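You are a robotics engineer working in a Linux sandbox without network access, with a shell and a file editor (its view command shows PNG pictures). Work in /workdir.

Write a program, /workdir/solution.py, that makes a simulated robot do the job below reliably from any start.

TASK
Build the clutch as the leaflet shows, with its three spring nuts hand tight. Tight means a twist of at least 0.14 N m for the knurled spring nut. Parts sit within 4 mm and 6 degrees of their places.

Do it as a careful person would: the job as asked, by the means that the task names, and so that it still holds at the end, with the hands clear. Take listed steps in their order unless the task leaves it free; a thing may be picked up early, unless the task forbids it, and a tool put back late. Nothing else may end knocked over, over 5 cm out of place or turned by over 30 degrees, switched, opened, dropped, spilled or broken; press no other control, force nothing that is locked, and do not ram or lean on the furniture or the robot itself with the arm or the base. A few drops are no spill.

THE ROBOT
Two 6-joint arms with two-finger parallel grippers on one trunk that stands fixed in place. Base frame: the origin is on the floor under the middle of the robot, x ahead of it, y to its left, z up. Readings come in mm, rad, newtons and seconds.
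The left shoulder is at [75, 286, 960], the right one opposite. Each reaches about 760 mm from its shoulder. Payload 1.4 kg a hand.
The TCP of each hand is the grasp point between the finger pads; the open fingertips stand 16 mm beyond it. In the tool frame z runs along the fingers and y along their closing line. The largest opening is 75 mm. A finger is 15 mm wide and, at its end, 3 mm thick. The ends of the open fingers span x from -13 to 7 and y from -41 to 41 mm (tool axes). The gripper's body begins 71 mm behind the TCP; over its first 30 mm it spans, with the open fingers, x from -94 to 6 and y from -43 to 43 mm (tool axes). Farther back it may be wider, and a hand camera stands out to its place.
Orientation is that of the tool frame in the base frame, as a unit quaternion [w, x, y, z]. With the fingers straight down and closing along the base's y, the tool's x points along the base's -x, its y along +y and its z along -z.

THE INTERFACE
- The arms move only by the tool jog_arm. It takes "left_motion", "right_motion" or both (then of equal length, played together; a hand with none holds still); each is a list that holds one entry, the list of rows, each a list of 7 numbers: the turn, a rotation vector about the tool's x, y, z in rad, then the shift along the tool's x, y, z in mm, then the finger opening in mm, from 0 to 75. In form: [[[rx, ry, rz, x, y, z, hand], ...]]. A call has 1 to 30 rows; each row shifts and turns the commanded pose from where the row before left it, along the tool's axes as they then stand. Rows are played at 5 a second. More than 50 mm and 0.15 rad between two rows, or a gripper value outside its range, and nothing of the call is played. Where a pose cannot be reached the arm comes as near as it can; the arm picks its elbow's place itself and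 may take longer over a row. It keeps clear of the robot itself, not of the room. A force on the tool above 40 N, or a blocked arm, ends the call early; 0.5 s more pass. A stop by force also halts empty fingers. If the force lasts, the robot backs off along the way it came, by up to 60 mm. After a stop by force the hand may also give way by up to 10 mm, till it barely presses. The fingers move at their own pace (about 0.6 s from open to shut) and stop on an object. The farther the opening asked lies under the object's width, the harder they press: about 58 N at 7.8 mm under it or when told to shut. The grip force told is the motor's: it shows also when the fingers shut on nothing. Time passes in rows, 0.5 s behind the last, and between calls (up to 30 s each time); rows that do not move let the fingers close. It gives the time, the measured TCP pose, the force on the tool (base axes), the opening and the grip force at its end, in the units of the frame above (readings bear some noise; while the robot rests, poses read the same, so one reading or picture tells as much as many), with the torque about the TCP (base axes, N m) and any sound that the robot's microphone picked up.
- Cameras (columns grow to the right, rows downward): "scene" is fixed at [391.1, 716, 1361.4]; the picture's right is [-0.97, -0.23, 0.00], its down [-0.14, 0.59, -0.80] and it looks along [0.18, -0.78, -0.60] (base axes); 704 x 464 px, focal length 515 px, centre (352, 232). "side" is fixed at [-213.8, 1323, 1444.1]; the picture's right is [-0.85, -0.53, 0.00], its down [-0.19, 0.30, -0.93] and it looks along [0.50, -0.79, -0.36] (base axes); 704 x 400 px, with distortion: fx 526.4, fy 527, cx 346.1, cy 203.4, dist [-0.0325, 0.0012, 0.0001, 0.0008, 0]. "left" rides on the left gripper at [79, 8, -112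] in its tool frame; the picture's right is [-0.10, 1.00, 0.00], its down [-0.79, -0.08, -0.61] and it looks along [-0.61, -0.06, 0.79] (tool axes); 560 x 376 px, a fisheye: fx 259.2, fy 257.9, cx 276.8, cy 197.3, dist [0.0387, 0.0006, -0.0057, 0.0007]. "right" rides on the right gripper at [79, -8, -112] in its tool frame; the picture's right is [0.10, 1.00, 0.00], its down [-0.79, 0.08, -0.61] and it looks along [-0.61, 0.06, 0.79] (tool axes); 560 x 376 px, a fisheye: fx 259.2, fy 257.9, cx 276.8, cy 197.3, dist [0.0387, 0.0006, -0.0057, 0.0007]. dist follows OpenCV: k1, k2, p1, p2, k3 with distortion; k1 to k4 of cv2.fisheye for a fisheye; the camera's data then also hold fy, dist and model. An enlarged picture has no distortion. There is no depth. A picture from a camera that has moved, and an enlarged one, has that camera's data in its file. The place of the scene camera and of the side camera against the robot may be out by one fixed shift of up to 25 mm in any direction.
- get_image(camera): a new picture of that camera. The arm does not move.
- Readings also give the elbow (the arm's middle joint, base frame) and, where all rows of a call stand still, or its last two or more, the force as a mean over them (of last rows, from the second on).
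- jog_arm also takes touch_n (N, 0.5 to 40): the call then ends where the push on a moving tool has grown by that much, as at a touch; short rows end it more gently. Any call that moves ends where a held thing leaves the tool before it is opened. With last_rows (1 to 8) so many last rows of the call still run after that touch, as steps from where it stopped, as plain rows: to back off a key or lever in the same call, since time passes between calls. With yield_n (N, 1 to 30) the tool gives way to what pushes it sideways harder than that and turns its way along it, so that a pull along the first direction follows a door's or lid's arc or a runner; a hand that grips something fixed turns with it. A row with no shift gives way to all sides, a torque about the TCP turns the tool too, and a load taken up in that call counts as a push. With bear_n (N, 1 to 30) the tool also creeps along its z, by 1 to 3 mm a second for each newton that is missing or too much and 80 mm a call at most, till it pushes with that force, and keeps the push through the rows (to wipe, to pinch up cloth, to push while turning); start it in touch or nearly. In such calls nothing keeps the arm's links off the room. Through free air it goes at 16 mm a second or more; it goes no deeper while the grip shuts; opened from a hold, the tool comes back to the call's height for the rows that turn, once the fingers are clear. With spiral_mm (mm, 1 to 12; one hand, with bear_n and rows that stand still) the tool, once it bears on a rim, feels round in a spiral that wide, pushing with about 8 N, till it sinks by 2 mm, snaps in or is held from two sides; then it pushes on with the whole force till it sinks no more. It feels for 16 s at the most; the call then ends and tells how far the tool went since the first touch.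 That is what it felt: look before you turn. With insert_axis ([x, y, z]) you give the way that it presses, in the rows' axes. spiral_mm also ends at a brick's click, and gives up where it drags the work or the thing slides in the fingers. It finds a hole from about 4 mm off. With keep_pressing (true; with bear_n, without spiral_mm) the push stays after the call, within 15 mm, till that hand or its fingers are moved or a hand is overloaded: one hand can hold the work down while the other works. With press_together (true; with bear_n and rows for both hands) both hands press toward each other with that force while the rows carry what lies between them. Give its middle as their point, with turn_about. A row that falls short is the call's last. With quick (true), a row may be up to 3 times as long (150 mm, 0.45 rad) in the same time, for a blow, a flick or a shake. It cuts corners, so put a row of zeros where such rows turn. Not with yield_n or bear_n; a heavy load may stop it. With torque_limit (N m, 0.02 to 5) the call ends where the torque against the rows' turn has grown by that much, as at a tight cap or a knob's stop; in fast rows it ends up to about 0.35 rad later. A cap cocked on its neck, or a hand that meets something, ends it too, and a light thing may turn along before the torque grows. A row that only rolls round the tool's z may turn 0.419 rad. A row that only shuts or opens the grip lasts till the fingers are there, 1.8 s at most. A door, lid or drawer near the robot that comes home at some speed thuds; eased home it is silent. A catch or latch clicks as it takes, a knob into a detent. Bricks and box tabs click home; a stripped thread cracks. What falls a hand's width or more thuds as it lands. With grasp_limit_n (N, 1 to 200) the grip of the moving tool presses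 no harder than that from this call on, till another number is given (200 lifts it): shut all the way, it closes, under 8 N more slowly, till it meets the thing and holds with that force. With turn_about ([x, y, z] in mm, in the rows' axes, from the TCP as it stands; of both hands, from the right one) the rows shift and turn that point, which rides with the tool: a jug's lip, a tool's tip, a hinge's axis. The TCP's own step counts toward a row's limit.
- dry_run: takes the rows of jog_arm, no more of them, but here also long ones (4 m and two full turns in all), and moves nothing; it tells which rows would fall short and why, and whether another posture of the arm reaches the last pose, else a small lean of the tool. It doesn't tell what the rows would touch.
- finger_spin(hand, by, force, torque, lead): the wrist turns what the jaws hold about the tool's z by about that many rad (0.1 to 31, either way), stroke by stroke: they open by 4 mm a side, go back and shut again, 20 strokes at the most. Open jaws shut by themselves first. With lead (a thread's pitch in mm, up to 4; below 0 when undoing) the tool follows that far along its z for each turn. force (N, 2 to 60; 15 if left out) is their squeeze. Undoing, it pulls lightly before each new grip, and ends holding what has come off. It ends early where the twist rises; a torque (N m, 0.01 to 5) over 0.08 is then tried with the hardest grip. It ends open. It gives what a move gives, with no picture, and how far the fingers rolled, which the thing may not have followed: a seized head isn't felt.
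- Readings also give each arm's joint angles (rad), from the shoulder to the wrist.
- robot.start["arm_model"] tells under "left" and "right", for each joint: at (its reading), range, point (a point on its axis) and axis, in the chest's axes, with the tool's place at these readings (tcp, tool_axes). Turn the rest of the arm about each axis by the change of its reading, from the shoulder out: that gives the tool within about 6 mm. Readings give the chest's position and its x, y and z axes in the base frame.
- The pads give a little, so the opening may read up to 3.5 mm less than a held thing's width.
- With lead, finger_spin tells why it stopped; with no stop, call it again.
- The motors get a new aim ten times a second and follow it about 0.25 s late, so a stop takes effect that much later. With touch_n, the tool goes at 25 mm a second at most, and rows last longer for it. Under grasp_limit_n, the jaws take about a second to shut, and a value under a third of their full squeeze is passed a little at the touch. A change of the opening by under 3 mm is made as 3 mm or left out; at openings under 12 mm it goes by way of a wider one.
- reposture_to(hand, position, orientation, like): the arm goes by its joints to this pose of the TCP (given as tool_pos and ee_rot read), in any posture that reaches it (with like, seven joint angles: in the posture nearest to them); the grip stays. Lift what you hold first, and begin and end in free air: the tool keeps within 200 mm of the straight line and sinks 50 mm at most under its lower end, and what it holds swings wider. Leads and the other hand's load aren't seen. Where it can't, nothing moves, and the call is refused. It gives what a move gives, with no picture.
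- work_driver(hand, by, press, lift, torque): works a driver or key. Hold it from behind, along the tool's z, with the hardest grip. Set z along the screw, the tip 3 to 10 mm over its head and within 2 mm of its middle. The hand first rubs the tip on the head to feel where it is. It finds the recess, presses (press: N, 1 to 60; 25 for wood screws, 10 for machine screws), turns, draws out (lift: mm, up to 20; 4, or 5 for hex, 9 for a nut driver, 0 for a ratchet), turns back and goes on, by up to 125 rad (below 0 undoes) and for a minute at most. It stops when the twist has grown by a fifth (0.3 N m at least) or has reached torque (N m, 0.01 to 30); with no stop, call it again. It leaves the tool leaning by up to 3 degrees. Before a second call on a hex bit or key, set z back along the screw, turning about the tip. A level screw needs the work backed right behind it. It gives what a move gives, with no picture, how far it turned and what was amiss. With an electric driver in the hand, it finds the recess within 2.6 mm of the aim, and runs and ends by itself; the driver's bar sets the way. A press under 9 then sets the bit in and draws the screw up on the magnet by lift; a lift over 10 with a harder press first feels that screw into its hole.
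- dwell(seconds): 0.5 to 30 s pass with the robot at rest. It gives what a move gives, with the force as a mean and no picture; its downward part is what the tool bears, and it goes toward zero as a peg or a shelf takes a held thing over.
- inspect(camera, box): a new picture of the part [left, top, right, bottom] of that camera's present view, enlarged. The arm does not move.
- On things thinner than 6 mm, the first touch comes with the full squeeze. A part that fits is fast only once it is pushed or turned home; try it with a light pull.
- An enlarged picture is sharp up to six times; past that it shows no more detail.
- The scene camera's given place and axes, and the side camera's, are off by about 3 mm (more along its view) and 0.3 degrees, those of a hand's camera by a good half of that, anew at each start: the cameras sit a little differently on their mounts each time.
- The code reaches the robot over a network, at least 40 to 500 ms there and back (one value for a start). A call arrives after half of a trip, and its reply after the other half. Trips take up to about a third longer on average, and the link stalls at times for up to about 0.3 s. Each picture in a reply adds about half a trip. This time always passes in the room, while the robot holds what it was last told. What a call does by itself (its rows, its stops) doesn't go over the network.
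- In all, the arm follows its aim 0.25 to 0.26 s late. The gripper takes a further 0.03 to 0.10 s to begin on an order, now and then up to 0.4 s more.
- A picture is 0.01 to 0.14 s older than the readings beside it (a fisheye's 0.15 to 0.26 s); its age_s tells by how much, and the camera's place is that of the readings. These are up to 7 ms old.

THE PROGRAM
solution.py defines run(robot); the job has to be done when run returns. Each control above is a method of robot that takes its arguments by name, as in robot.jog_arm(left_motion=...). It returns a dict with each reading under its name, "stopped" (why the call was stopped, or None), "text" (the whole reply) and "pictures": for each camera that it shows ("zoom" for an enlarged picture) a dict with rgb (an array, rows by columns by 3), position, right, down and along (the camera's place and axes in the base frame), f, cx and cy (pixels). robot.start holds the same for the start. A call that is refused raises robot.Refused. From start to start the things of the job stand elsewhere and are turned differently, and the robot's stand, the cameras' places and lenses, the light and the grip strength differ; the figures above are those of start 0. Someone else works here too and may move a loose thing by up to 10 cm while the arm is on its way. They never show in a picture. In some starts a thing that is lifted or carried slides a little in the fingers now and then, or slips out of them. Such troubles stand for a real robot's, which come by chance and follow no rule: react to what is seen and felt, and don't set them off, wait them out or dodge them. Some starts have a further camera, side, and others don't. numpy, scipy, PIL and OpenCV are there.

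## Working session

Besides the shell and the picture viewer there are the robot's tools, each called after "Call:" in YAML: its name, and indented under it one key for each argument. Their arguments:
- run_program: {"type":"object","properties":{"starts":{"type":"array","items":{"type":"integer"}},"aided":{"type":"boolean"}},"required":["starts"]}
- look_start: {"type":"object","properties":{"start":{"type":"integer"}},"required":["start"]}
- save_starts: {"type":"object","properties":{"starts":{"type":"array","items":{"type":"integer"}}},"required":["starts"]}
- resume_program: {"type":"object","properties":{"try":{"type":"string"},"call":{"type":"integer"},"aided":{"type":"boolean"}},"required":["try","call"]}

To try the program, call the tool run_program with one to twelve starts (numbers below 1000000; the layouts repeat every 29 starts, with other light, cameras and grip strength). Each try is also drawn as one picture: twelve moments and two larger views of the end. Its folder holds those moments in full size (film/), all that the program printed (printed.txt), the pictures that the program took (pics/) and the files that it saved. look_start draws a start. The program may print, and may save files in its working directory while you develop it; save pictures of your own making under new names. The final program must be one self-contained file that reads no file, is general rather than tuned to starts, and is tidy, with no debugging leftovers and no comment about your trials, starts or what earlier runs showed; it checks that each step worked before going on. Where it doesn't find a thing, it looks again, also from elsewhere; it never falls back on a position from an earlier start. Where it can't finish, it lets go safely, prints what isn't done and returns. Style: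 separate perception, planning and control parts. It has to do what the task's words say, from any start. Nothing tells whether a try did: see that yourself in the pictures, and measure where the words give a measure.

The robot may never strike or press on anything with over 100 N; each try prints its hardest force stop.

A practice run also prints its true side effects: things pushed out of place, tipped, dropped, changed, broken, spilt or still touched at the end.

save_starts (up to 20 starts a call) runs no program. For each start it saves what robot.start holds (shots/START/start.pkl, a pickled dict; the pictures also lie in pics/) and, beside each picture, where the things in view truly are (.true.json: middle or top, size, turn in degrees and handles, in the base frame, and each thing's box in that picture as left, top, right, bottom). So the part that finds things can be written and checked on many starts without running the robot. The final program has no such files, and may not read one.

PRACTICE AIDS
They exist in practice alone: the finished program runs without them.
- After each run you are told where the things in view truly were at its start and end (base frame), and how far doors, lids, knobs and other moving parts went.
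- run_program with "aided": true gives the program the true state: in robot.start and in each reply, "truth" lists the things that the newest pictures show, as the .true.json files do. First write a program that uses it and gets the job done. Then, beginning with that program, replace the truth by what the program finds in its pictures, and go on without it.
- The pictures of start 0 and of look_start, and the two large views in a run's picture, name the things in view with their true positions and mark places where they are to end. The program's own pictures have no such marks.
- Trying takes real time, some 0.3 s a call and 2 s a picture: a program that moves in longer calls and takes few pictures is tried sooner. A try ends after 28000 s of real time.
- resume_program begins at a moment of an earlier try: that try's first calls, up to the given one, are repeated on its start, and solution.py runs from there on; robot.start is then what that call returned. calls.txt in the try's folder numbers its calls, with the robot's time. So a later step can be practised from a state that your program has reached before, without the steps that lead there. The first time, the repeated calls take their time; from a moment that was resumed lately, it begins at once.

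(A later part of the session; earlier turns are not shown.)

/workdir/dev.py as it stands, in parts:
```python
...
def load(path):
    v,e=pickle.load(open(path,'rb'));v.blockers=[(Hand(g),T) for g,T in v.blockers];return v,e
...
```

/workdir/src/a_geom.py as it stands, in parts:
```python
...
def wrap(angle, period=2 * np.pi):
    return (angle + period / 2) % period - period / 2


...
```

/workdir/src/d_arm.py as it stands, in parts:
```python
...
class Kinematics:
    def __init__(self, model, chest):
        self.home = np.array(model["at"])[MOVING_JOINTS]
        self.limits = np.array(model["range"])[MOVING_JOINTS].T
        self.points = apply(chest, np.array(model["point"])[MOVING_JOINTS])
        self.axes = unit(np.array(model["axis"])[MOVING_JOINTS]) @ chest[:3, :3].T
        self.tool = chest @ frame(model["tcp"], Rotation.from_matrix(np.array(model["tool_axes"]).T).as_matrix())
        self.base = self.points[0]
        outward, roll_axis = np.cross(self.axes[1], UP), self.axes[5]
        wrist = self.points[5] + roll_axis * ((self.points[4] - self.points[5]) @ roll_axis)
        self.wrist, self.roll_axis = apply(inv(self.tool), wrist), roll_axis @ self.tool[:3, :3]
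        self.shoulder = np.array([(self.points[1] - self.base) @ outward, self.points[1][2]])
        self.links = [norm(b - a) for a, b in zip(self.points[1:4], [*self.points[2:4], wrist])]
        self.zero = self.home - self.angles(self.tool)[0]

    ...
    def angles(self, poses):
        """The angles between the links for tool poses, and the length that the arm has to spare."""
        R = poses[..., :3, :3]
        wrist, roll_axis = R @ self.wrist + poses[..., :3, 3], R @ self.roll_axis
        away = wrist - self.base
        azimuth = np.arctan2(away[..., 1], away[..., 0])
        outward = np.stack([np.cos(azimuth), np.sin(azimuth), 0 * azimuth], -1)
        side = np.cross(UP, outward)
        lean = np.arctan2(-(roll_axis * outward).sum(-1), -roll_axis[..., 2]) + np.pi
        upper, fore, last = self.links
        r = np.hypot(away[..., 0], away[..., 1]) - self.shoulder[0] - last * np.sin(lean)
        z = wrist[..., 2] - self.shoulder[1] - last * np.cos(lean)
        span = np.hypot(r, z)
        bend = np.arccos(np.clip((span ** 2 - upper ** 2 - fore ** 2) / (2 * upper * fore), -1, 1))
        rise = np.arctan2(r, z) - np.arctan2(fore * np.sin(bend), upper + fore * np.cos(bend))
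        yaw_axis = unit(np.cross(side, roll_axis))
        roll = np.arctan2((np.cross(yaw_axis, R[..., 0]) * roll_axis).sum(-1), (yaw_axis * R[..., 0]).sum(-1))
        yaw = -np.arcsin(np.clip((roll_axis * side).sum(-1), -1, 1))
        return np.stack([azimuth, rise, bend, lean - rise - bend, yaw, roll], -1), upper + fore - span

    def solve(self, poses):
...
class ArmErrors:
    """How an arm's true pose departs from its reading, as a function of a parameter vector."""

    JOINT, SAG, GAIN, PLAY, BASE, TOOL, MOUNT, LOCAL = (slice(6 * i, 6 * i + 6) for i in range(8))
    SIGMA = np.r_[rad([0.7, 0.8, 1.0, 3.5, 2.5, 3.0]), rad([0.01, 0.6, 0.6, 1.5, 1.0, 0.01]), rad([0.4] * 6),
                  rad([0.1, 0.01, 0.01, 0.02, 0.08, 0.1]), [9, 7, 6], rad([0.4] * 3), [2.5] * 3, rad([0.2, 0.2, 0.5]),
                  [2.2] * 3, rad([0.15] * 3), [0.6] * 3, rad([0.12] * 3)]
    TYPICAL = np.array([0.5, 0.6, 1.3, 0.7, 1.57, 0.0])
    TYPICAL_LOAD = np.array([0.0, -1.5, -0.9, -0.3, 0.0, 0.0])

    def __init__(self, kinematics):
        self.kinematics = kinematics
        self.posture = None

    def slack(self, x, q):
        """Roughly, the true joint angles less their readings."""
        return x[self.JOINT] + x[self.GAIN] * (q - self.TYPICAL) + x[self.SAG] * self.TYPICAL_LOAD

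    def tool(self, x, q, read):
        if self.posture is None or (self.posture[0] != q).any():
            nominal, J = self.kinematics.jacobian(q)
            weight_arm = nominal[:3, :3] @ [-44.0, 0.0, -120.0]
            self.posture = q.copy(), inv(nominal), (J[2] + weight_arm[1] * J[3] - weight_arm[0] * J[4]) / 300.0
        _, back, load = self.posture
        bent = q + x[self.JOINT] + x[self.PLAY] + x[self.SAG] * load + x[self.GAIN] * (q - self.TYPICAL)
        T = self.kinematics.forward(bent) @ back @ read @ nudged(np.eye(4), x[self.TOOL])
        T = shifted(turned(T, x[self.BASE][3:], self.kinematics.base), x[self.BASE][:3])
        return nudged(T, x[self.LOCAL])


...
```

```bash
cd /workdir && cat src/e_control.py; cat dev.py; cat tmp/t.py
```

```text
from d_arm import *


# ======================================================================================
# CONTROL 1: moving one arm by true poses and taking pictures
# ======================================================================================
def tool_axes(azimuth, pitch, roll=0.0):
    """Fingers that lean from straight down by pitch toward the azimuth; with no roll they close level."""
    return rot_z(azimuth) @ rot([0, -pitch, 0]) @ rot_z(roll) @ np.diag([-1.0, 1.0, -1.0])


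class Arm:
    def __init__(self, rig, name, kinematics):
        self.rig, self.name, self.kinematics = rig, name, kinematics
        self.read = None
        self.note(rig.robot.start)
        self.command, self.opening = self.read, min(self.gap, 75.0)
        self.lens = View(name, rig.robot.start["pictures"][name])
        self.mount = inv(self.read) @ self.lens.read_pose

    def note(self, reply):
        name, before = self.name, self.read
        q = np.array(reply[name + "_joint angles"])[MOVING_JOINTS]
        position = np.array(reply[name + "_tool_pos"])
        stated = Rotation.from_quat(np.roll(reply[name + "_ee_rot"], -1)).as_matrix()
        T, J = self.kinematics.jacobian(q)
        weight = np.r_[[1 / 0.1] * 3, [1 / 0.0007] * 3]
        A = np.vstack([J * weight[:, None], np.eye(6) / 0.0007])
        q = q + np.linalg.lstsq(A, np.r_[weight * offset(frame(position, stated), T), np.zeros(6)], rcond=None)[0]
        read = frame(position, self.kinematics.forward(q)[:3, :3])
        if before is not None and not np.array_equal(q, self.q):
            moved = offset(read, before)
            self.rig.estimator.travelled(name, norm(moved[:3]) + 200 * norm(moved[3:]), q - self.q)
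        self.q, self.read = q, read
        self.gap, self.grip = reply[name + "_finger_gap"], reply[name + "_grasp_force"]
        self.force, self.torque = np.array(reply[name + "_wrist_force"]), np.array(reply[name + "_wrist_torque"])

    @property
    def pose(self):
        return self.rig.estimator.tool(self.name, self.q, self.read)

    @property
    def camera(self):
        return self.pose @ self.rig.estimator.mount(self.name, self.mount)

    def azimuth_of(self, point):
        away = np.asarray(point) - self.kinematics.base
        return float(np.arctan2(away[1], away[0]))

    def reading_for(self, pose, seed=None):
        """The joint angles and the reading at which the tool truly has a pose, or None."""
        q = self.q if seed is None else seed
        read = self.kinematics.forward(q)
        for _ in range(4):
            read = read @ inv(self.rig.estimator.tool(self.name, q, read)) @ pose
            q = self.kinematics.solve(read, q)
            if q is None:
                return None, None
        return q, read

    def play(self, commands, openings=None, **options):
        """Send commanded poses (in the frame of the readings) as rows; True if none was cut short."""
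        openings = [self.opening] * len(commands) if openings is None else openings
        for first in range(0, len(commands), 30):
            rows, last = [], self.command
            for pose, opening in zip(commands[first:first + 30], openings[first:first + 30]):
                step = inv(last) @ pose
                rows.append([*map(float, rotvec(step[:3, :3])), *map(float, step[:3, 3]), float(opening)])
                last = pose
            reply = self.rig.call("jog_arm", **{self.name + "_motion": [rows]}, **options)
            self.command, self.opening = last, rows[-1][6]
            if reply["stopped"] or any("out of reach" in key for key in reply):
                self.command = self.read
                return False
        return True

    def straight(self, goal, step=25.0, turn=0.1, start=None):
        """Commands on a straight line from the present command to a goal."""
        start = self.command if start is None else start
        way = offset(goal, start)
        count = int(max(1, np.ceil(norm(way[:3]) / step), np.ceil(norm(way[3:]) / turn)))
        return [nudged(start, way * (i + 1) / count) for i in range(count)]

    def swept(self, goal_q, start_q=None, step=35.0):
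        """Commands along a straight line in joint space, eased at both ends."""
        if start_q is None:
            start_q = self.kinematics.solve(self.command, self.q)
            start_q = self.q if start_q is None else start_q
        fine = [self.kinematics.forward(start_q + (goal_q - start_q) * t) for t in np.linspace(0, 1, 9)]
        hops = np.array([offset(b, a) for a, b in zip(fine, fine[1:])])
        longest = max(np.linalg.norm(hops[:, :3], axis=1).max() / step, np.linalg.norm(hops[:, 3:], axis=1).max() / 0.11)
        t = np.linspace(0, 1, int(np.ceil(8 * 1.25 * longest)) + 2)[1:]
        return [self.kinematics.forward(start_q + (goal_q - start_q) * s) for s in t - np.sin(2 * np.pi * t) / (8 * np.pi)]

    def set_opening(self, opening, **options):
        return self.play([self.command], [opening], **options)


class Rig:
    """The robot with its two arms, its cameras and what has been learnt about them."""

    def __init__(self, robot):
        self.robot = robot
        start = robot.start
        chest = frame(start["chest position"], Rotation.from_matrix(np.array(start["chest axes"]).T).as_matrix())
        kinematics = {name: Kinematics(start["arm_model"][name], chest) for name in ("left", "right")}
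        self.estimator = Estimator(kinematics)
        self.arms = {name: Arm(self, name, k) for name, k in kinematics.items()}
        self.fixed = {name: View(name, picture) for name, picture in start["pictures"].items()
                      if name in ("scene", "side")}
        self.reply = start

    def call(self, tool, **arguments):
        self.reply = getattr(self.robot, tool)(**arguments)
        for arm in self.arms.values():
            arm.note(self.reply)
        return self.reply

    def register(self, view):
        if view.camera in self.arms:
            arm = self.arms[view.camera]
            view.q, view.mount, view.read_tool = arm.q, arm.mount, arm.read
        view.pose = self.estimator.camera(view)
        view.blockers = [(Hand(arm.gap), arm.pose) for arm in self.arms.values()]
        return view

    def picture(self, camera):
        return self.register(View(camera, self.robot.get_image(camera=camera)["pictures"][camera]))

    def zoom(self, camera, points, padding=8.0):
        """An enlarged picture that holds the points with some padding (mm), or None if they are out of view."""
        if camera in self.arms:
            lens, pose = self.arms[camera].lens, self.arms[camera].camera
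        else:
            lens = self.fixed[camera]
            pose = self.estimator.camera(lens)
        points = np.atleast_2d(points)
        pixels = lens.project(points, pose)
        pad = padding * lens.focal[0] / np.linalg.norm(points - pose[:3, 3], axis=1).min()
        low, high = np.maximum(pixels.min(0) - pad, 0), np.minimum(pixels.max(0) + pad, lens.size)
        if (high - low).min() < 8:
            return None
        box = [int(low[0]), int(low[1]), int(np.ceil(high[0])), int(np.ceil(high[1]))]
        return self.register(View(camera, self.robot.inspect(camera=camera, box=box)["pictures"]["zoom"]))

    def calibrate_mount(self, arm):
        """Learn how a hand's camera sits from where its own fingers show."""
        fingers = Fingers(arm.gap)
        view = self.register(arm.lens)
        for _ in range(2):
            view.blockers = []
            H = self.estimator.sighting(view, lambda x: self.estimator.tool(arm.name, arm.q, arm.read, x), ())
            fit = locate(view, fingers, arm.pose, H @ self.estimator.P @ H.T + spread(0.3, 0.05))
            if fit.quality > 0.55:
                self.estimator.see_fingers(view, fit)
            view = view is arm.lens and self.zoom(arm.name, apply(arm.pose, fingers.edges(arm.mount[:3, 3])[0]), 3.0)
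        return fit
"""development helpers (not part of the solution)"""
import sys,pickle,json,time,os
sys.path.insert(0,'/workdir/src')
from e_control import *
cv2.setNumThreads(1)
np.set_printoptions(precision=2,suppress=True,linewidth=200)
_log=None
def log(*a):
    global _log
    if _log is None: _log=open('log.txt','w')
    print(*[('%.2f'%x if isinstance(x,float) else x) for x in a],file=_log,flush=True)
def fmt(e): return '%s %s'%(np.round(e[:3],2),np.round(deg(e[3:]),2))
def fpose(T): return '%s tilt %.1f yaw %.1f'%(np.round(T[:3,3],1),deg(tilt_of(T)),deg(yaw_of(T)))
def draw(v,items,scale=1,blockers=(),gamma=.7):
    im=cv2.resize((255*(v.rgb[...,::-1]/255)**gamma).astype(np.uint8),None,fx=scale,fy=scale,interpolation=cv2.INTER_CUBIC)
    for k,(S,T) in enumerate(items):
        P,Tn=v.outline(S,T,list(blockers)+[x for j,x in enumerate(items) if j!=k])
        if not len(P):continue
        u,n=v.trace(P,Tn,T)
        for a,m in zip(u*scale-.5,n):
            t=np.array([m[1],-m[0]])*1.5;cv2.line(im,tuple(((a-t)*16).astype(int)),tuple(((a+t)*16).astype(int)),[(0,255,0),(255,0,255),(0,255,255),(255,255,0)][k%4],1,cv2.LINE_AA,4)
    return im
_n=[0]
def snap(name,v,items=(),**k):
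    _n[0]+=1;os.makedirs('dbg',exist_ok=True);cv2.imwrite(f'dbg/{_n[0]:03d}_{name}.jpg',draw(v,items,**k));return _n[0]
def keep(name,v,**extra):
    os.makedirs('views',exist_ok=True);c=v.cache;v.cache={};b=v.blockers;v.blockers=[(s.gap,T) for s,T in b if isinstance(s,Hand)];pickle.dump((v,extra),open(f'views/{name}.pkl','wb'));v.cache=c;v.blockers=b
def load(path):
    v,e=pickle.load(open(path,'rb'));v.blockers=[(Hand(g),T) for g,T in v.blockers];return v,e
def ring_points(T,r,zs): return apply(T,[polar(r,a,z) for a in np.arange(12)*np.pi/6 for z in zs])
def truth_pose(t): return frame([*t['centre'][:2],t['foot_top_z'][0]],rot_z(rad(t['yaw'])))
SH={s.name:s for s in(BASKET,FRICTION,STEEL,PRESSURE,LIFTER,CUP,SPRING,NUT)}
_call=Rig.call
def _logged(self,tool,**k):
    r=_call(self,tool,**k)
    odd=[l for l in r['text'].split('\n') if l.split(':')[0] not in _KNOWN and 'joints allow' not in l and not l.startswith('truth')]
    if odd: log('!!',tool,' | '.join(odd)[:400])
    return r
_KNOWN={'clock','chest position','chest axes'}|{h+'_'+k for h in('left','right') for k in('tool_pos','ee_rot','wrist_force','wrist_torque','finger_gap','grasp_force','joint angles','elbow','mean force')}
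Rig.call=_logged
class X:
    """experiment helper"""
    def __init__(s,robot):
        s.robot=robot;s.rig=Rig(robot);s.E=s.rig.estimator;s.R=s.rig.arms['right'];s.L=s.rig.arms['left'];s.truth=robot.start['truth'];s.built=[];s.shape=None
        for a in(s.R,s.L):
            f=s.rig.calibrate_mount(a);log('mount',a.name,f.quality,fmt(s.E.state(a.name)[ArmErrors.MOUNT]))
        s.E.track('basket',truth_pose(s.find('clutch basket')[0]),spread([1,1,.01],[.001,.001,1]));s.look('scene')
    def find(s,name,truth=None): return [t for t in truth or s.truth if t['name']==name]
    @property
    def B(s): return s.E.pose('basket')
    @property
    def part(s): return s.E.pose('part')
    def go(s,arm,T,opening=None,**kw):
        q,read=arm.reading_for(T,ArmErrors.TYPICAL); assert q is not None and arm.kinematics.margin(q)>-.1,(q,T)
        c=arm.swept(q);c+=[c[-1]]*2
        return arm.play(c,None if opening is None else [opening]*len(c),**kw)
    def line(s,arm,T,step=10,rest=1,**kw):
        q,read=arm.reading_for(T); assert q is not None
        c=arm.straight(read,step);return arm.play(c+[c[-1]]*rest,**kw)
    def by(s,arm,d,step=10,rest=1,**kw):
        c=arm.straight(shifted(arm.command,d),step);return arm.play(c+[c[-1]]*rest,**kw)
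    def settle(s,arm,T,tol=.5,tolz=1.,n=8,gain=.8,toldeg=.6):
        h=[]
        for i in range(n+1):
            e=offset(T,arm.pose);h.append(np.round(e[:3],1))
            if i==n or norm(e[:2])<tol and abs(e[2])<tolz and norm(e[3:])<rad(toldeg):break
            c=arm.straight(nudged(arm.command,gain*e),5);arm.play(c+[c[-1]])
        log('  settle',len(h)-1,h[0],h[-1],np.round(deg(e[3:]),1));return e
    def others(s,but=None):
        out=[(S,s.B@T) for S,T in s.built]
        if but!='basket':out.append((BASKET,s.B))
        if but!='part' and s.shape:out.append((s.shape,s.part))
        return out
    def fit(s,v,thing,name=None,minq=.45):
        S=BASKET if thing=='basket' else s.shape;prior=s.E.pose(thing);bl=s.others(thing)
        fit=locate(v,S,prior,s.E.doubt(v,thing)+spread(.3,.1 if S.radius>30 else .5),bl,good=.62);e=offset(fit.pose,prior)
        n=snap(f'{v.camera}_{thing}',v,[(S,fit.pose)],blockers=bl)
        if thing=='part':keep(f'{n:03d}',v,shape=S.name,pose=fit.pose,q=fit.quality,held=bool(s.E.holder),others=[(a.name,b) for a,b in bl])
        if fit.quality>minq:
            s.E.see(v,thing,S,fit);v.blockers=[(Hand(a.gap),a.pose) for a in(s.R,s.L)]
        log(n,v.camera,S.name,'q',fit.quality,fit.count,'innov',fmt(e),'now',fpose(s.E.pose(thing)));return fit
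    def look(s,cam,part=False):
        v=s.rig.zoom(cam,ring_points(s.B,68,(35,85)),6);s.fit(v,'basket')
        if part:s.fit(v,'part')
        return v
    def lookp(s,cam):
        v=s.rig.zoom(cam,ring_points(s.part,s.shape.radius,(0,s.shape.height)),12);s.fit(v,'part');return v
    def shot(s,cam,p,pad=25,name='shot',items=()):
        v=s.rig.zoom(cam,p,pad);n=snap(name,v,items);return v
    def tell(s,name,near=None):
        r=s.robot.get_image(camera='scene');ts=s.find(name,r['truth'])
        if near is not None:ts=sorted(ts,key=lambda t:norm(np.array(t['centre'])-near))[:1]
        for t in ts:log('TRUTH',name,t['centre'],'yaw',t['yaw'],'tilt',t['tilt'],t['foot_top_z'],{k:v for k,v in t.items() if k not in('name','centre','size','yaw','tilt','foot_top_z','box')})
        return ts
    def warm(s,arm):
        b=s.B[:3,3];az=arm.azimuth_of(b)
        for d,z,da,p in((-110,170,0,15),(-60,135,30,30),(-50,130,-30,35)):
            s.go(arm,frame(b+d*heading(az)+z*UP,tool_axes(az+rad(da),rad(p))));s.look(arm.name)
    def tip(s,p,az,pitch,at=(2,0,10)):
        """tool pose with the tool point `at` on p"""
        R=tool_axes(az,rad(pitch));return frame(p-R@np.array(at,float),R)
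    def pick(s,arm,t,point,az,pitch,opening,limit,at=(2,0,10),up=50):
        s.shape=SH[t['name']];s.E.track('part',truth_pose(t),spread([1.5,1.5,.3],[.2,.2,1.5 if s.shape.radius>30 else .1]))
        G=lambda:s.tip(apply(s.part,point(s.part) if callable(point) else point),az,pitch,at)
        s.go(arm,shifted(G(),70*UP-40*heading(az)),opening);s.lookp(arm.name)
        s.line(arm,shifted(G(),22*UP));s.lookp(arm.name);s.settle(arm,shifted(G(),22*UP),1,3)
        s.line(arm,shifted(G(),4*UP),5);s.lookp(arm.name);s.settle(arm,G(),.7,.8);s.lookp(arm.name)
        before=s.part
        arm.set_opening(0,grasp_limit_n=limit);arm.play([arm.command]*2);log('grip',arm.gap,arm.grip,'tool err',fmt(offset(G(),arm.pose)))
        s.E.hand_over(arm);s.E.loosen('part',spread([.5,1.5,.5],[2,1,1]));log('in hand',fmt(offset(s.E.local('part'),np.eye(4))))
        s.by(arm,up*UP,8,2);log('lifted',arm.gap,arm.grip,arm.force);s.lookp(arm.name);log('in hand',fmt(offset(s.E.local('part'),np.eye(4))))
    def tool_for(s,P): return P@inv(s.E.local('part'))
    def upright(s,p,arm,az):
        """the held part's pose at p, upright, with the tool heading az"""
        T=turned(arm.pose,swing(s.part[:3,2],UP));y=T[:3,1];T=turned(T,UP*wrap(az-(np.arctan2(y[1],y[0])-np.pi/2)))
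        P=T@s.E.local('part');P[:3,3]=p;return P
import sys; sys.path.insert(0,'/workdir/src')
from d_arm import *
import pickle,time
np.set_printoptions(precision=3,suppress=True,linewidth=200)
rng=np.random.default_rng(0)
for s in (0,9,14):
  d=pickle.load(open(f'/workdir/shots/{s}/start.pkl','rb'))
  chest = frame(d["chest position"], Rotation.from_matrix(np.array(d["chest axes"]).T).as_matrix())
  for n in('left','right'):
    K=Kinematics(d['arm_model'][n],chest)
    Q=rng.uniform([-1,-.3,.6,-1,.5,-2],[1,1.2,2,1.5,2.6,2],(200,6));T=np.array([K.forward(q) for q in Q])
    t=time.time();q,sp=K.solve(T);t=time.time()-t
    e=np.array([offset(K.forward(a),b) for a,b in zip(q,T)])
    print(n,K.links,K.zero,np.percentile(np.abs(q-Q).max(1),[50,90,100]),np.percentile(np.abs(e[:,:3]).max(1),[50,90,100]),t)
q=np.array([.5,1.,.9,.4,1.57,0]);nominal,J=K.jacobian(q);w=nominal[:3,:3]@[-44.,0,-120];print(nominal,(J[2]+w[1]*J[3]-w[0]*J[4])/300)
```

```bash
cd /workdir && python3 - <<'E'
import pickle,numpy as np
np.set_printoptions(precision=3,suppress=True,linewidth=200)
d=pickle.load(open('shots/0/start.pkl','rb'))
for n in('left','right'):
    m=d['arm_model'][n]
    print(n)
    for k,v in m.items(): print(' ',k,v)
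E
python3 tmp/t.py
```

```text
left
  at [0.7559, 0.2714, 0.0, 1.46032, 1.409, 1.57254, 0.75555]
  range [[-2.58309, 3.01942], [-1.53589, 2.05949], [0.0, 0.0], [0.03491, 3.05433], [-1.53589, 1.53589], [0.03491, 3.10669], [-2.05949, 2.05949]]
  point [[60.0, 300.0, -40.9], [74.5, 286.3, 0.0], [74.5, 286.3, 0.0], [126.0, 237.7, 254.3], [309.0, 65.3, 274.3], [337.8, 38.1, 200.3], [309.1, 65.3, 165.0]]
  axis [[0.0, 0.0, -1.0], [0.6859, 0.7277, 0.0], [0.0, 0.0, 0.0], [0.6859, 0.7277, 0.0], [0.6859, 0.7277, 0.0], [0.7277, -0.6859, 0.0008], [-0.0017, -0.0007, 1.0]]
  slides [False, False, False, False, False, False, False]
  tcp [265.3, 65.4, 33.9]
  tool_axes [[-1.0, 0.0004, -0.0017], [0.0004, 1.0, 0.0007], [0.0017, 0.0007, -1.0]]
right
  at [0.03403, 0.11746, 0.0, 1.55474, 1.46974, 1.56713, 0.03578]
  range [[-2.58309, 3.01942], [-1.53589, 2.05949], [0.0, 0.0], [0.03491, 3.05433], [-1.53589, 1.53589], [0.03491, 3.10669], [-2.05949, 2.05949]]
  point [[60.0, -300.0, -40.9], [80.0, -299.3, 0.0], [80.0, -299.3, 0.0], [110.9, -298.2, 262.2], [360.6, -289.7, 297.1], [400.0, -288.4, 223.1], [360.5, -289.6, 187.8]]
  axis [[0.0, 0.0, 1.0], [-0.0341, 0.9994, 0.0], [0.0, 0.0, 0.0], [-0.0341, 0.9994, 0.0], [-0.0341, 0.9994, 0.0], [-0.9994, -0.0341, 0.0003], [-0.0005, 0.0036, -1.0]]
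  slides [False, False, False, False, False, False, False]
  tcp [316.5, -289.1, 56.8]
  tool_axes [[-1.0, 0.0017, 0.0005], [0.0017, 1.0, 0.0036], [-0.0005, 0.0036, -1.0]]
left [263.97480940423094, 252.2117364438063, 74.0298841584615] [ 1.512 -0.115 -0.212 -2.815  1.571  3.142] [6.283 6.283 6.357] [ 414.171  882.27  1121.066] 0.00034809112548828125
right [264.01677976977135, 252.2703906525695, 73.98508730833507] [ 0.     0.     0.24  -0.24   1.571 -0.   ] [0.    0.001 6.283] [0.067 0.092 0.104] 0.0003027915954589844
left [263.95901196966173, 252.19966296567486, 73.99081108200554] [ 0.877 -0.121 -0.227  3.49   1.571  3.142] [6.949 7.376 7.632] [ 348.392  865.505 1286.788] 0.0003216266632080078
right [264.0345810684654, 252.297760592519, 74.00944374814414] [ 0.     0.     0.24  -0.24   1.571  0.   ] [0.    0.001 0.001] [0.093 0.144 0.168] 0.0002872943878173828
left [264.0061741702266, 252.33299427542167, 73.9993512264508] [-1.171 -0.193 -0.16  -2.789  1.571 -3.142] [6.283 6.283 6.31 ] [ 376.024  834.462 1194.353] 0.00029277801513671875
right [264.02986573492035, 252.19250583631546, 73.97293070454191] [ 0.    -0.     0.24  -0.24   1.571  0.   ] [0.    0.    6.283] [0.04  0.058 0.066] 0.00026535987854003906
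[[ -0.585  -0.48    0.654 624.437]
 [ -0.319   0.877   0.358   8.511]
 [ -0.746   0.001  -0.666 887.084]
 [  0.      0.      0.      1.   ]] [ 0.    -1.877 -1.136 -0.299 -0.    -0.   ]
```

```bash
cd /workdir && python3 - <<'E'
import re
p='src/d_arm.py';s=open(p).read()
s=s.replace("""        outward, roll_axis = np.cross(self.axes[1], UP), self.axes[5]
""","""        mirrored = np.sign(self.axes[0, 2])
        self.signs = np.array([mirrored, 1, 1, 1, mirrored, mirrored])
        outward, roll_axis = np.cross(self.axes[1], UP), mirrored * self.axes[5]
""")
s=s.replace("""        return np.stack([azimuth, rise, bend, lean - rise - bend, yaw, roll], -1), upper + fore - span
""","""        angles = np.stack([azimuth, rise, bend, wrap(lean - rise - bend), yaw, roll], -1)
        return angles * self.signs, upper + fore - span
""")
s=s.replace("TYPICAL_LOAD = np.array([0.0, -1.5, -0.9, -0.3, 0.0, 0.0])","TYPICAL_LOAD = np.array([0.0, -1.8, -1.1, -0.3, 0.0, 0.0])")
open(p,'w').write(s)
E
python3 tmp/t.py
```

```text
left [263.97480940423094, 252.2117364438063, 74.0298841584615] [-0.    -0.     0.24  -0.24   1.571  0.   ] [0.    0.    3.142] [0.023 0.037 0.051] 0.000335693359375
right [264.01677976977135, 252.2703906525695, 73.98508730833507] [ 0.     0.     0.24  -0.24   1.571 -0.   ] [0.    0.    0.001] [0.067 0.092 0.104] 0.00033545494079589844
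left [263.95901196966173, 252.19966296567486, 73.99081108200554] [-0.    -0.     0.241 -0.241  1.571  0.   ] [0. 0. 0.] [0.027 0.041 0.051] 0.00032138824462890625
right [264.0345810684654, 252.297760592519, 74.00944374814414] [ 0.     0.     0.24  -0.24   1.571  0.   ] [0.    0.001 0.001] [0.093 0.144 0.168] 0.0003142356872558594
left [264.0061741702266, 252.33299427542167, 73.9993512264508] [-0.     0.     0.24  -0.24   1.571  0.   ] [0.    0.    0.001] [0.026 0.043 0.054] 0.0003147125244140625
right [264.02986573492035, 252.19250583631546, 73.97293070454191] [ 0.    -0.     0.24  -0.24   1.571  0.   ] [0.    0.    3.142] [0.04  0.058 0.066] 0.0002994537353515625
[[ -0.585  -0.48    0.654 624.437]
 [ -0.319   0.877   0.358   8.511]
 [ -0.746   0.001  -0.666 887.084]
 [  0.      0.      0.      1.   ]] [ 0.    -1.877 -1.136 -0.299 -0.    -0.   ]
```

```bash
cd /workdir && cat mont.py; ls runs/017_start15/views runs/017_start15/dbg runs/017_start15 | head -80; ls shots/0 shots/0/pics; python3 - <<'E'
import json
print(json.dumps(json.load(open('/workdir/shots/0/pics/000_scene.true.json')))[:3500])
E
```

```text
import sys, cv2, numpy as np
def mont(files, out, cols=3, scale=1.0, labels=None):
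    ims=[cv2.imread(f) if isinstance(f,str) else f for f in files]
    ims=[cv2.resize(i,None,fx=scale,fy=scale,interpolation=cv2.INTER_AREA if scale<1 else cv2.INTER_CUBIC) for i in ims]
    h=max(i.shape[0] for i in ims); w=max(i.shape[1] for i in ims)
    rows=(len(ims)+cols-1)//cols
    M=np.zeros((rows*h,cols*w,3),np.uint8)
    for k,i in enumerate(ims):
        r,c=divmod(k,cols); M[r*h:r*h+i.shape[0],c*w:c*w+i.shape[1]]=i
        l=labels[k] if labels else (files[k].split('/')[-1] if isinstance(files[k],str) else str(k))
        cv2.putText(M,l,(c*w+3,r*h+14),0,0.45,(0,255,255),1)
    cv2.imwrite(out,M)
if __name__=='__main__':
    mont(sys.argv[4:],sys.argv[1],int(sys.argv[2]),float(sys.argv[3]))
runs/017_start15:
calls.txt
dbg
film
film.png
log.txt
pics
printed.txt
solution.py
views

runs/017_start15/dbg:
001_scene_basket.jpg
002_left_basket.jpg
003_left_basket.jpg
004_left_basket.jpg
005_right_basket.jpg
006_right_basket.jpg
007_right_basket.jpg

runs/017_start15/views:
left0.pkl
left0.png
right0.pkl
right0.png
right1.pkl
right1.png
right2.pkl
right2.png
right3.pkl
right3.png
truth.pkl
shots/0:
pics
start.pkl

shots/0/pics:
000_left.json
000_left.png
000_left.true.json
000_right.json
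000_right.png
000_right.true.json
000_scene.json
000_scene.png
000_scene.true.json
000_side.json
000_side.png
000_side.true.json
{"time_s": 0.0, "things": [{"name": "clutch basket", "centre": [604.0, -52.0, 786.0], "size": [160.0, 160.0, 92.0], "yaw": -95.0, "tilt": 0, "foot_top_z": [740.0, 831.0], "box": [279, 189, 383, 267]}, {"name": "friction plate", "centre": [504.0, 128.0, 760.0], "size": [125.0, 125.0, 3.0], "yaw": -89.0, "tilt": 0, "foot_top_z": [758.0, 761.0], "box": [325, 273, 402, 327]}, {"name": "steel plate", "centre": [501.0, 278.0, 759.0], "size": [112.0, 112.0, 2.0], "yaw": -89.0, "tilt": 0, "foot_top_z": [758.0, 760.0], "box": [303, 341, 383, 406]}, {"name": "friction plate", "centre": [651.0, 281.0, 760.0], "size": [125.0, 125.0, 3.0], "yaw": -89.0, "tilt": 0, "foot_top_z": [758.0, 761.0], "box": [200, 322, 285, 390]}, {"name": "steel plate", "centre": [654.0, 131.0, 759.0], "size": [112.0, 112.0, 2.0], "yaw": -89.0, "tilt": 0, "foot_top_z": [758.0, 760.0], "box": [243, 263, 309, 310]}, {"name": "friction plate", "centre": [670.0, -240.0, 760.0], "size": [125.0, 125.0, 3.0], "yaw": -90.0, "tilt": 0, "foot_top_z": [758.0, 761.0], "box": [299, 161, 354, 189]}, {"name": "clutch lifter", "centre": [564.0, -283.0, 759.0], "size": [16.0, 16.0, 20.0], "yaw": -17.0, "tilt": 0, "foot_top_z": [749.0, 769.0], "box": [372, 165, 379, 175]}, {"name": "pressure plate", "centre": [670.0, -390.0, 770.0], "size": [112.0, 112.0, 25.0], "yaw": -90.0, "tilt": 0, "foot_top_z": [758.0, 783.0], "box": [320, 130, 365, 156]}, {"name": "spring cup", "centre": [524.0, -173.0, 760.0], "size": [26.0, 25.0, 22.0], "yaw": 66.0, "tilt": 0, "foot_top_z": [749.0, 771.0], "box": [378, 191, 391, 205]}, {"name": "clutch spring", "centre": [456.0, -143.0, 748.0], "size": [16.0, 16.0, 32.0],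 "yaw": 37.0, "tilt": 90, "foot_top_z": [737.0, 758.0], "box": [407, 209, 421, 223]}, {"name": "spring cup", "centre": [534.0, -380.0, 760.0], "size": [26.0, 25.0, 22.0], "yaw": -122.0, "tilt": 0, "foot_top_z": [749.0, 771.0], "box": [391, 146, 401, 158]}, {"name": "clutch spring", "centre": [451.0, -310.0, 765.0], "size": [16.0, 16.0, 32.0], "yaw": -150.0, "tilt": 0, "foot_top_z": [749.0, 781.0], "box": [423, 161, 431, 176]}, {"name": "spring cup", "centre": [580.0, -326.0, 760.0], "size": [26.0, 25.0, 22.0], "yaw": -173.0, "tilt": 0, "foot_top_z": [749.0, 771.0], "box": [367, 154, 378, 167]}, {"name": "clutch spring", "centre": [486.0, -374.0, 765.0], "size": [16.0, 16.0, 32.0], "yaw": -10.0, "tilt": 0, "foot_top_z": [749.0, 781.0], "box": [412, 146, 419, 161]}, {"name": "knurled spring nut", "centre": [441.0, -275.0, 749.0], "size": [19.0, 18.0, 13.0], "yaw": 91.0, "tilt": 90, "foot_top_z": [737.0, 761.0], "box": [425, 178, 432, 187]}, {"name": "knurled spring nut", "centre": [583.0, -415.0, 755.0], "size": [19.0, 18.0, 13.0], "yaw": -15.0, "tilt": 0, "foot_top_z": [749.0, 762.0], "box": [375, 141, 382, 149]}]}
```

View /workdir/shots/0/pics/000_scene.png

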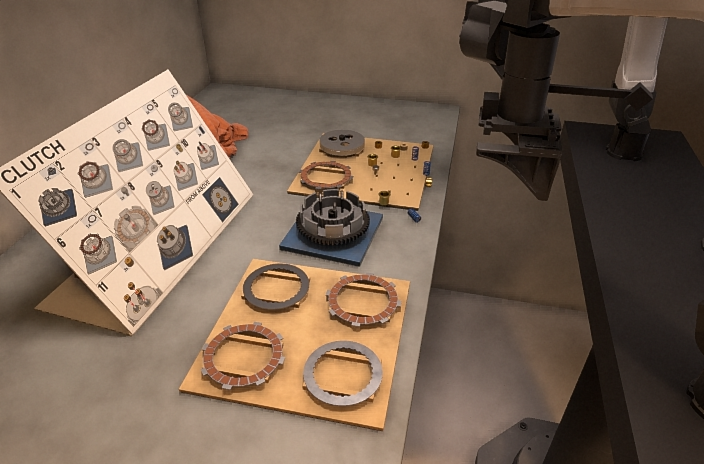

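```bash
cd /workdir && python3 - <<'E'
import json,pickle,numpy as np
for s in range(40):
    d=pickle.load(open(f'shots/{s}/start.pkl','rb'))
    out=[]
    for c in ('scene','side','left','right'):
        if c not in d['pictures']: out.append('-');continue
        t=json.load(open(f'shots/{s}/pics/000_{c}.true.json'))['things']
        b=[x for x in t if x['name']=='clutch basket']
        out.append('%s'%(b[0]['box'] if b else None))
    print(s,np.round(d['pictures']['scene']['position']).astype(int),round(d['pictures']['scene']['f']),*out, np.round(d['left_tool_pos']).astype(int),np.round(d['right_tool_pos']).astype(int))
E
python3 mont.py tmp/m.png 3 0.8 runs/017_start15/views/{left0,right0,right1,right2,right3}.png runs/017_start3/views/right1.png
```

```text
0 [ 391  716 1361] 515 [279, 189, 383, 267] [323, 199, 391, 240] [214, 230, 272, 301] [332, 195, 423, 252] [266  65 994] [ 316 -289 1017]
1 [ 837 -532 1612] 436 [359, 200, 454, 282] [270, 192, 355, 240] [62, 222, 135, 286] [318, 220, 421, 274] [284 429 971] [ 312 -242  973]
2 [ 609  751 1418] 475 [278, 207, 375, 283] [296, 148, 402, 251] [66, 196, 155, 274] [357, 162, 439, 245] [296 409 971] [ 340 -264  999]
3 [ 320  632 1597] 496 [281, 182, 367, 256] [288, 195, 359, 245] [230, 211, 329, 291] [369, 195, 447, 261] [272  29 972] [ 334 -294 1004]
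4 [ 386  709 1569] 482 [264, 188, 345, 258] [165, 208, 285, 288] [103, 247, 145, 308] [413, 240, 434, 259] [283 431 971] [ 322 -230  973]
5 [ 413  696 1525] 492 [309, 193, 411, 274] [309, 203, 398, 255] [214, 184, 317, 276] [419, 208, 492, 278] [266  56 973] [ 228 -497 1009]
6 [ 298  769 1447] 497 [286, 199, 383, 276] [282, 156, 361, 229] [231, 217, 325, 296] [431, 225, 507, 293] [266  59 972] [ 233 -492  970]
7 [ 310  835 1811] 637 [283, 204, 362, 274] [262, 132, 353, 214] [220, 205, 321, 283] [413, 248, 483, 313] [273  13 973] [ 202 -519  972]
8 [ 772 -469 1696] 426 [363, 201, 437, 270] [295, 188, 392, 256] [213, 214, 308, 300] [371, 191, 427, 258] [268  58 973] [ 299 -256 1012]
9 [ 709 -393 1605] 439 [344, 201, 426, 277] [278, 200, 371, 263] [185, 147, 304, 249] [353, 156, 441, 249] [ 286  173 1002] [ 299 -144  972]
10 [ 252  486 1698] 584 [255, 200, 369, 296] [237, 200, 271, 251] [65, 223, 137, 292] [416, 233, 474, 295] [292 413 970] [ 220 -507 1020]
11 [ 326  566 1638] 527 [296, 196, 393, 280] [297, 196, 390, 260] [55, 208, 137, 282] [374, 203, 443, 265] [287 424 970] [ 309 -244  972]
12 [ 408  595 1605] 525 [269, 193, 365, 273] [185, 208, 286, 282] [51, 214, 126, 285] [408, 246, 460, 309] [305 380 972] [ 189 -524  972]
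13 [ 284  523 1607] 573 [261, 179, 383, 280] [224, 197, 314, 266] [50, 193, 130, 270] [316, 181, 420, 249] [304 391 970] [ 304 -252 1010]
14 [ 176  -38 1829] 542 [293, 168, 385, 255] [239, 186, 339, 257] [91, 213, 159, 285] [435, 215, 502, 282] [261 465 972] [ 262 -464  970]
15 [ 367  584 1660] 524 [286, 169, 380, 251] [270, 197, 353, 248] [78, 212, 146, 279] [422, 238, 486, 300] [ 283  429 1011] [ 235 -495  971]
16 [ 272  656 1577] 504 [349, 195, 443, 276] [306, 202, 379, 251] [215, 189, 305, 276] [357, 180, 434, 251] [263  72 973] [ 321 -230  973]
17 [ 369  783 1400] 521 [266, 192, 370, 269] [263, 207, 349, 256] [235, 228, 320, 301] [425, 245, 490, 308] [271  37 972] [ 223 -505  970]
18 [ 802  658 1368] 542 [232, 220, 346, 311] [322, 146, 393, 215] [219, 197, 314, 278] [309, 192, 417, 263] [272   1 972] [ 296 -261  971]
19 [ 754 -641 1578] 437 [355, 213, 447, 295] [295, 193, 403, 259] [218, 210, 274, 294] [315, 181, 417, 251] [274   0 974] [ 339 -304  973]
20 [ 780  996 1688] 637 [241, 218, 342, 299] [277, 178, 373, 243] [222, 199, 330, 286] [422, 229, 487, 286] [321  91 973] [ 242 -486 1032]
21 [  -1  342 1646] 602 [271, 151, 365, 245] [273, 185, 381, 250] [217, 242, 278, 309] [330, 235, 423, 285] [ 263   69 1006] [ 306 -249  972]
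22 [ 762  623 1530] 503 [226, 220, 325, 303] [303, 192, 382, 238] [45, 223, 124, 296] [332, 217, 427, 269] [308 379 968] [ 295 -337  971]
23 [ 113 -500 1682] 570 [253, 221, 369, 321] [263, 192, 380, 250] [214, 171, 303, 262] [427, 226, 503, 297] [269  48 972] [ 223 -504  970]
24 [ 724  860 1906] 614 [332, 215, 405, 284] [279, 190, 387, 262] [230, 150, 337, 246] [465, 184, 536, 257] [308 126 972] [ 260 -464  972]
25 [ 405  765 1455] 561 [281, 187, 367, 261] [164, 212, 292, 293] [58, 233, 134, 307] [410, 255, 453, 311] [297 406 970] [ 214 -511 1010]
26 [ 938  999 1576] 637 [263, 215, 362, 289] [292, 171, 380, 237] [55, 212, 139, 287] [366, 167, 442, 239] [290 421 970] [ 335 -282 1029]
27 [ 226  745 1434] 549 [273, 181, 366, 256] [309, 209, 362, 245] [226, 212, 332, 294] [364, 183, 427, 248] [271  32 973] [ 300 -254 1016]
28 [ 323  744 1393] 516 [319, 177, 412, 253] [334, 208, 397, 246] [215, 182, 312, 273] [364, 158, 448, 241] [272  23 972] [ 329 -279 1030]
29 [ 194 -562 1682] 520 [293, 200, 396, 287] [282, 184, 389, 253] [212, 236, 273, 308] [421, 243, 483, 308] [267  61 972] [ 216 -509  972]
30 [ 240  757 1369] 511 [261, 180, 368, 257] [249, 140, 343, 230] [220, 221, 305, 290] [415, 236, 471, 299] [267  60 973] [ 234 -492 1002]
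31 [ 787  503 1612] 477 [253, 207, 358, 298] [291, 195, 364, 240] [64, 197, 150, 275] [368, 187, 430, 253] [296 409 970] [ 304 -251  971]
32 [ 196  813 1844] 637 [267, 189, 353, 262] [286, 186, 371, 247] [221, 213, 321, 293] [415, 249, 494, 316] [270  41 972] [ 220 -508  970]
33 [ 440  749 1504] 478 [257, 199, 337, 267] [220, 199, 331, 263] [216, 230, 310, 306] [415, 253, 482, 315] [320  99 972] [ 235 -490  971]
34 [ 393  725 1476] 497 [296, 192, 403, 276] [280, 196, 351, 251] [215, 185, 307, 276] [424, 218, 500, 291] [264  72 972] [ 229 -502  972]
35 [ 479  787 1461] 496 [289, 200, 373, 272] [261, 181, 329, 258] [213, 187, 301, 276] [432, 225, 507, 291] [319  99 971] [ 234 -494  971]
36 [ 400  629 1533] 469 [294, 198, 370, 266] [284, 196, 363, 247] [226, 207, 328, 284] [416, 239, 476, 300] [272   0 973] [ 202 -518 1006]
37 [ 146  164 1808] 637 [261, 157, 377, 272] [253, 200, 347, 264] [218, 213, 321, 300] [385, 203, 436, 268] [272  32 973] [ 299 -257  972]
38 [ 653  670 1556] 525 [216, 193, 337, 294] [270, 188, 338, 238] [214, 138, 327, 248] [460, 173, 526, 246] [307 130 973] [ 266 -453 1010]
39 [ 121  128 2144] 637 [257, 175, 351, 265] [259, 198, 370, 265] [212, 235, 273, 311] [418, 248, 482, 314] [266  60 972] [ 220 -508  971]
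```

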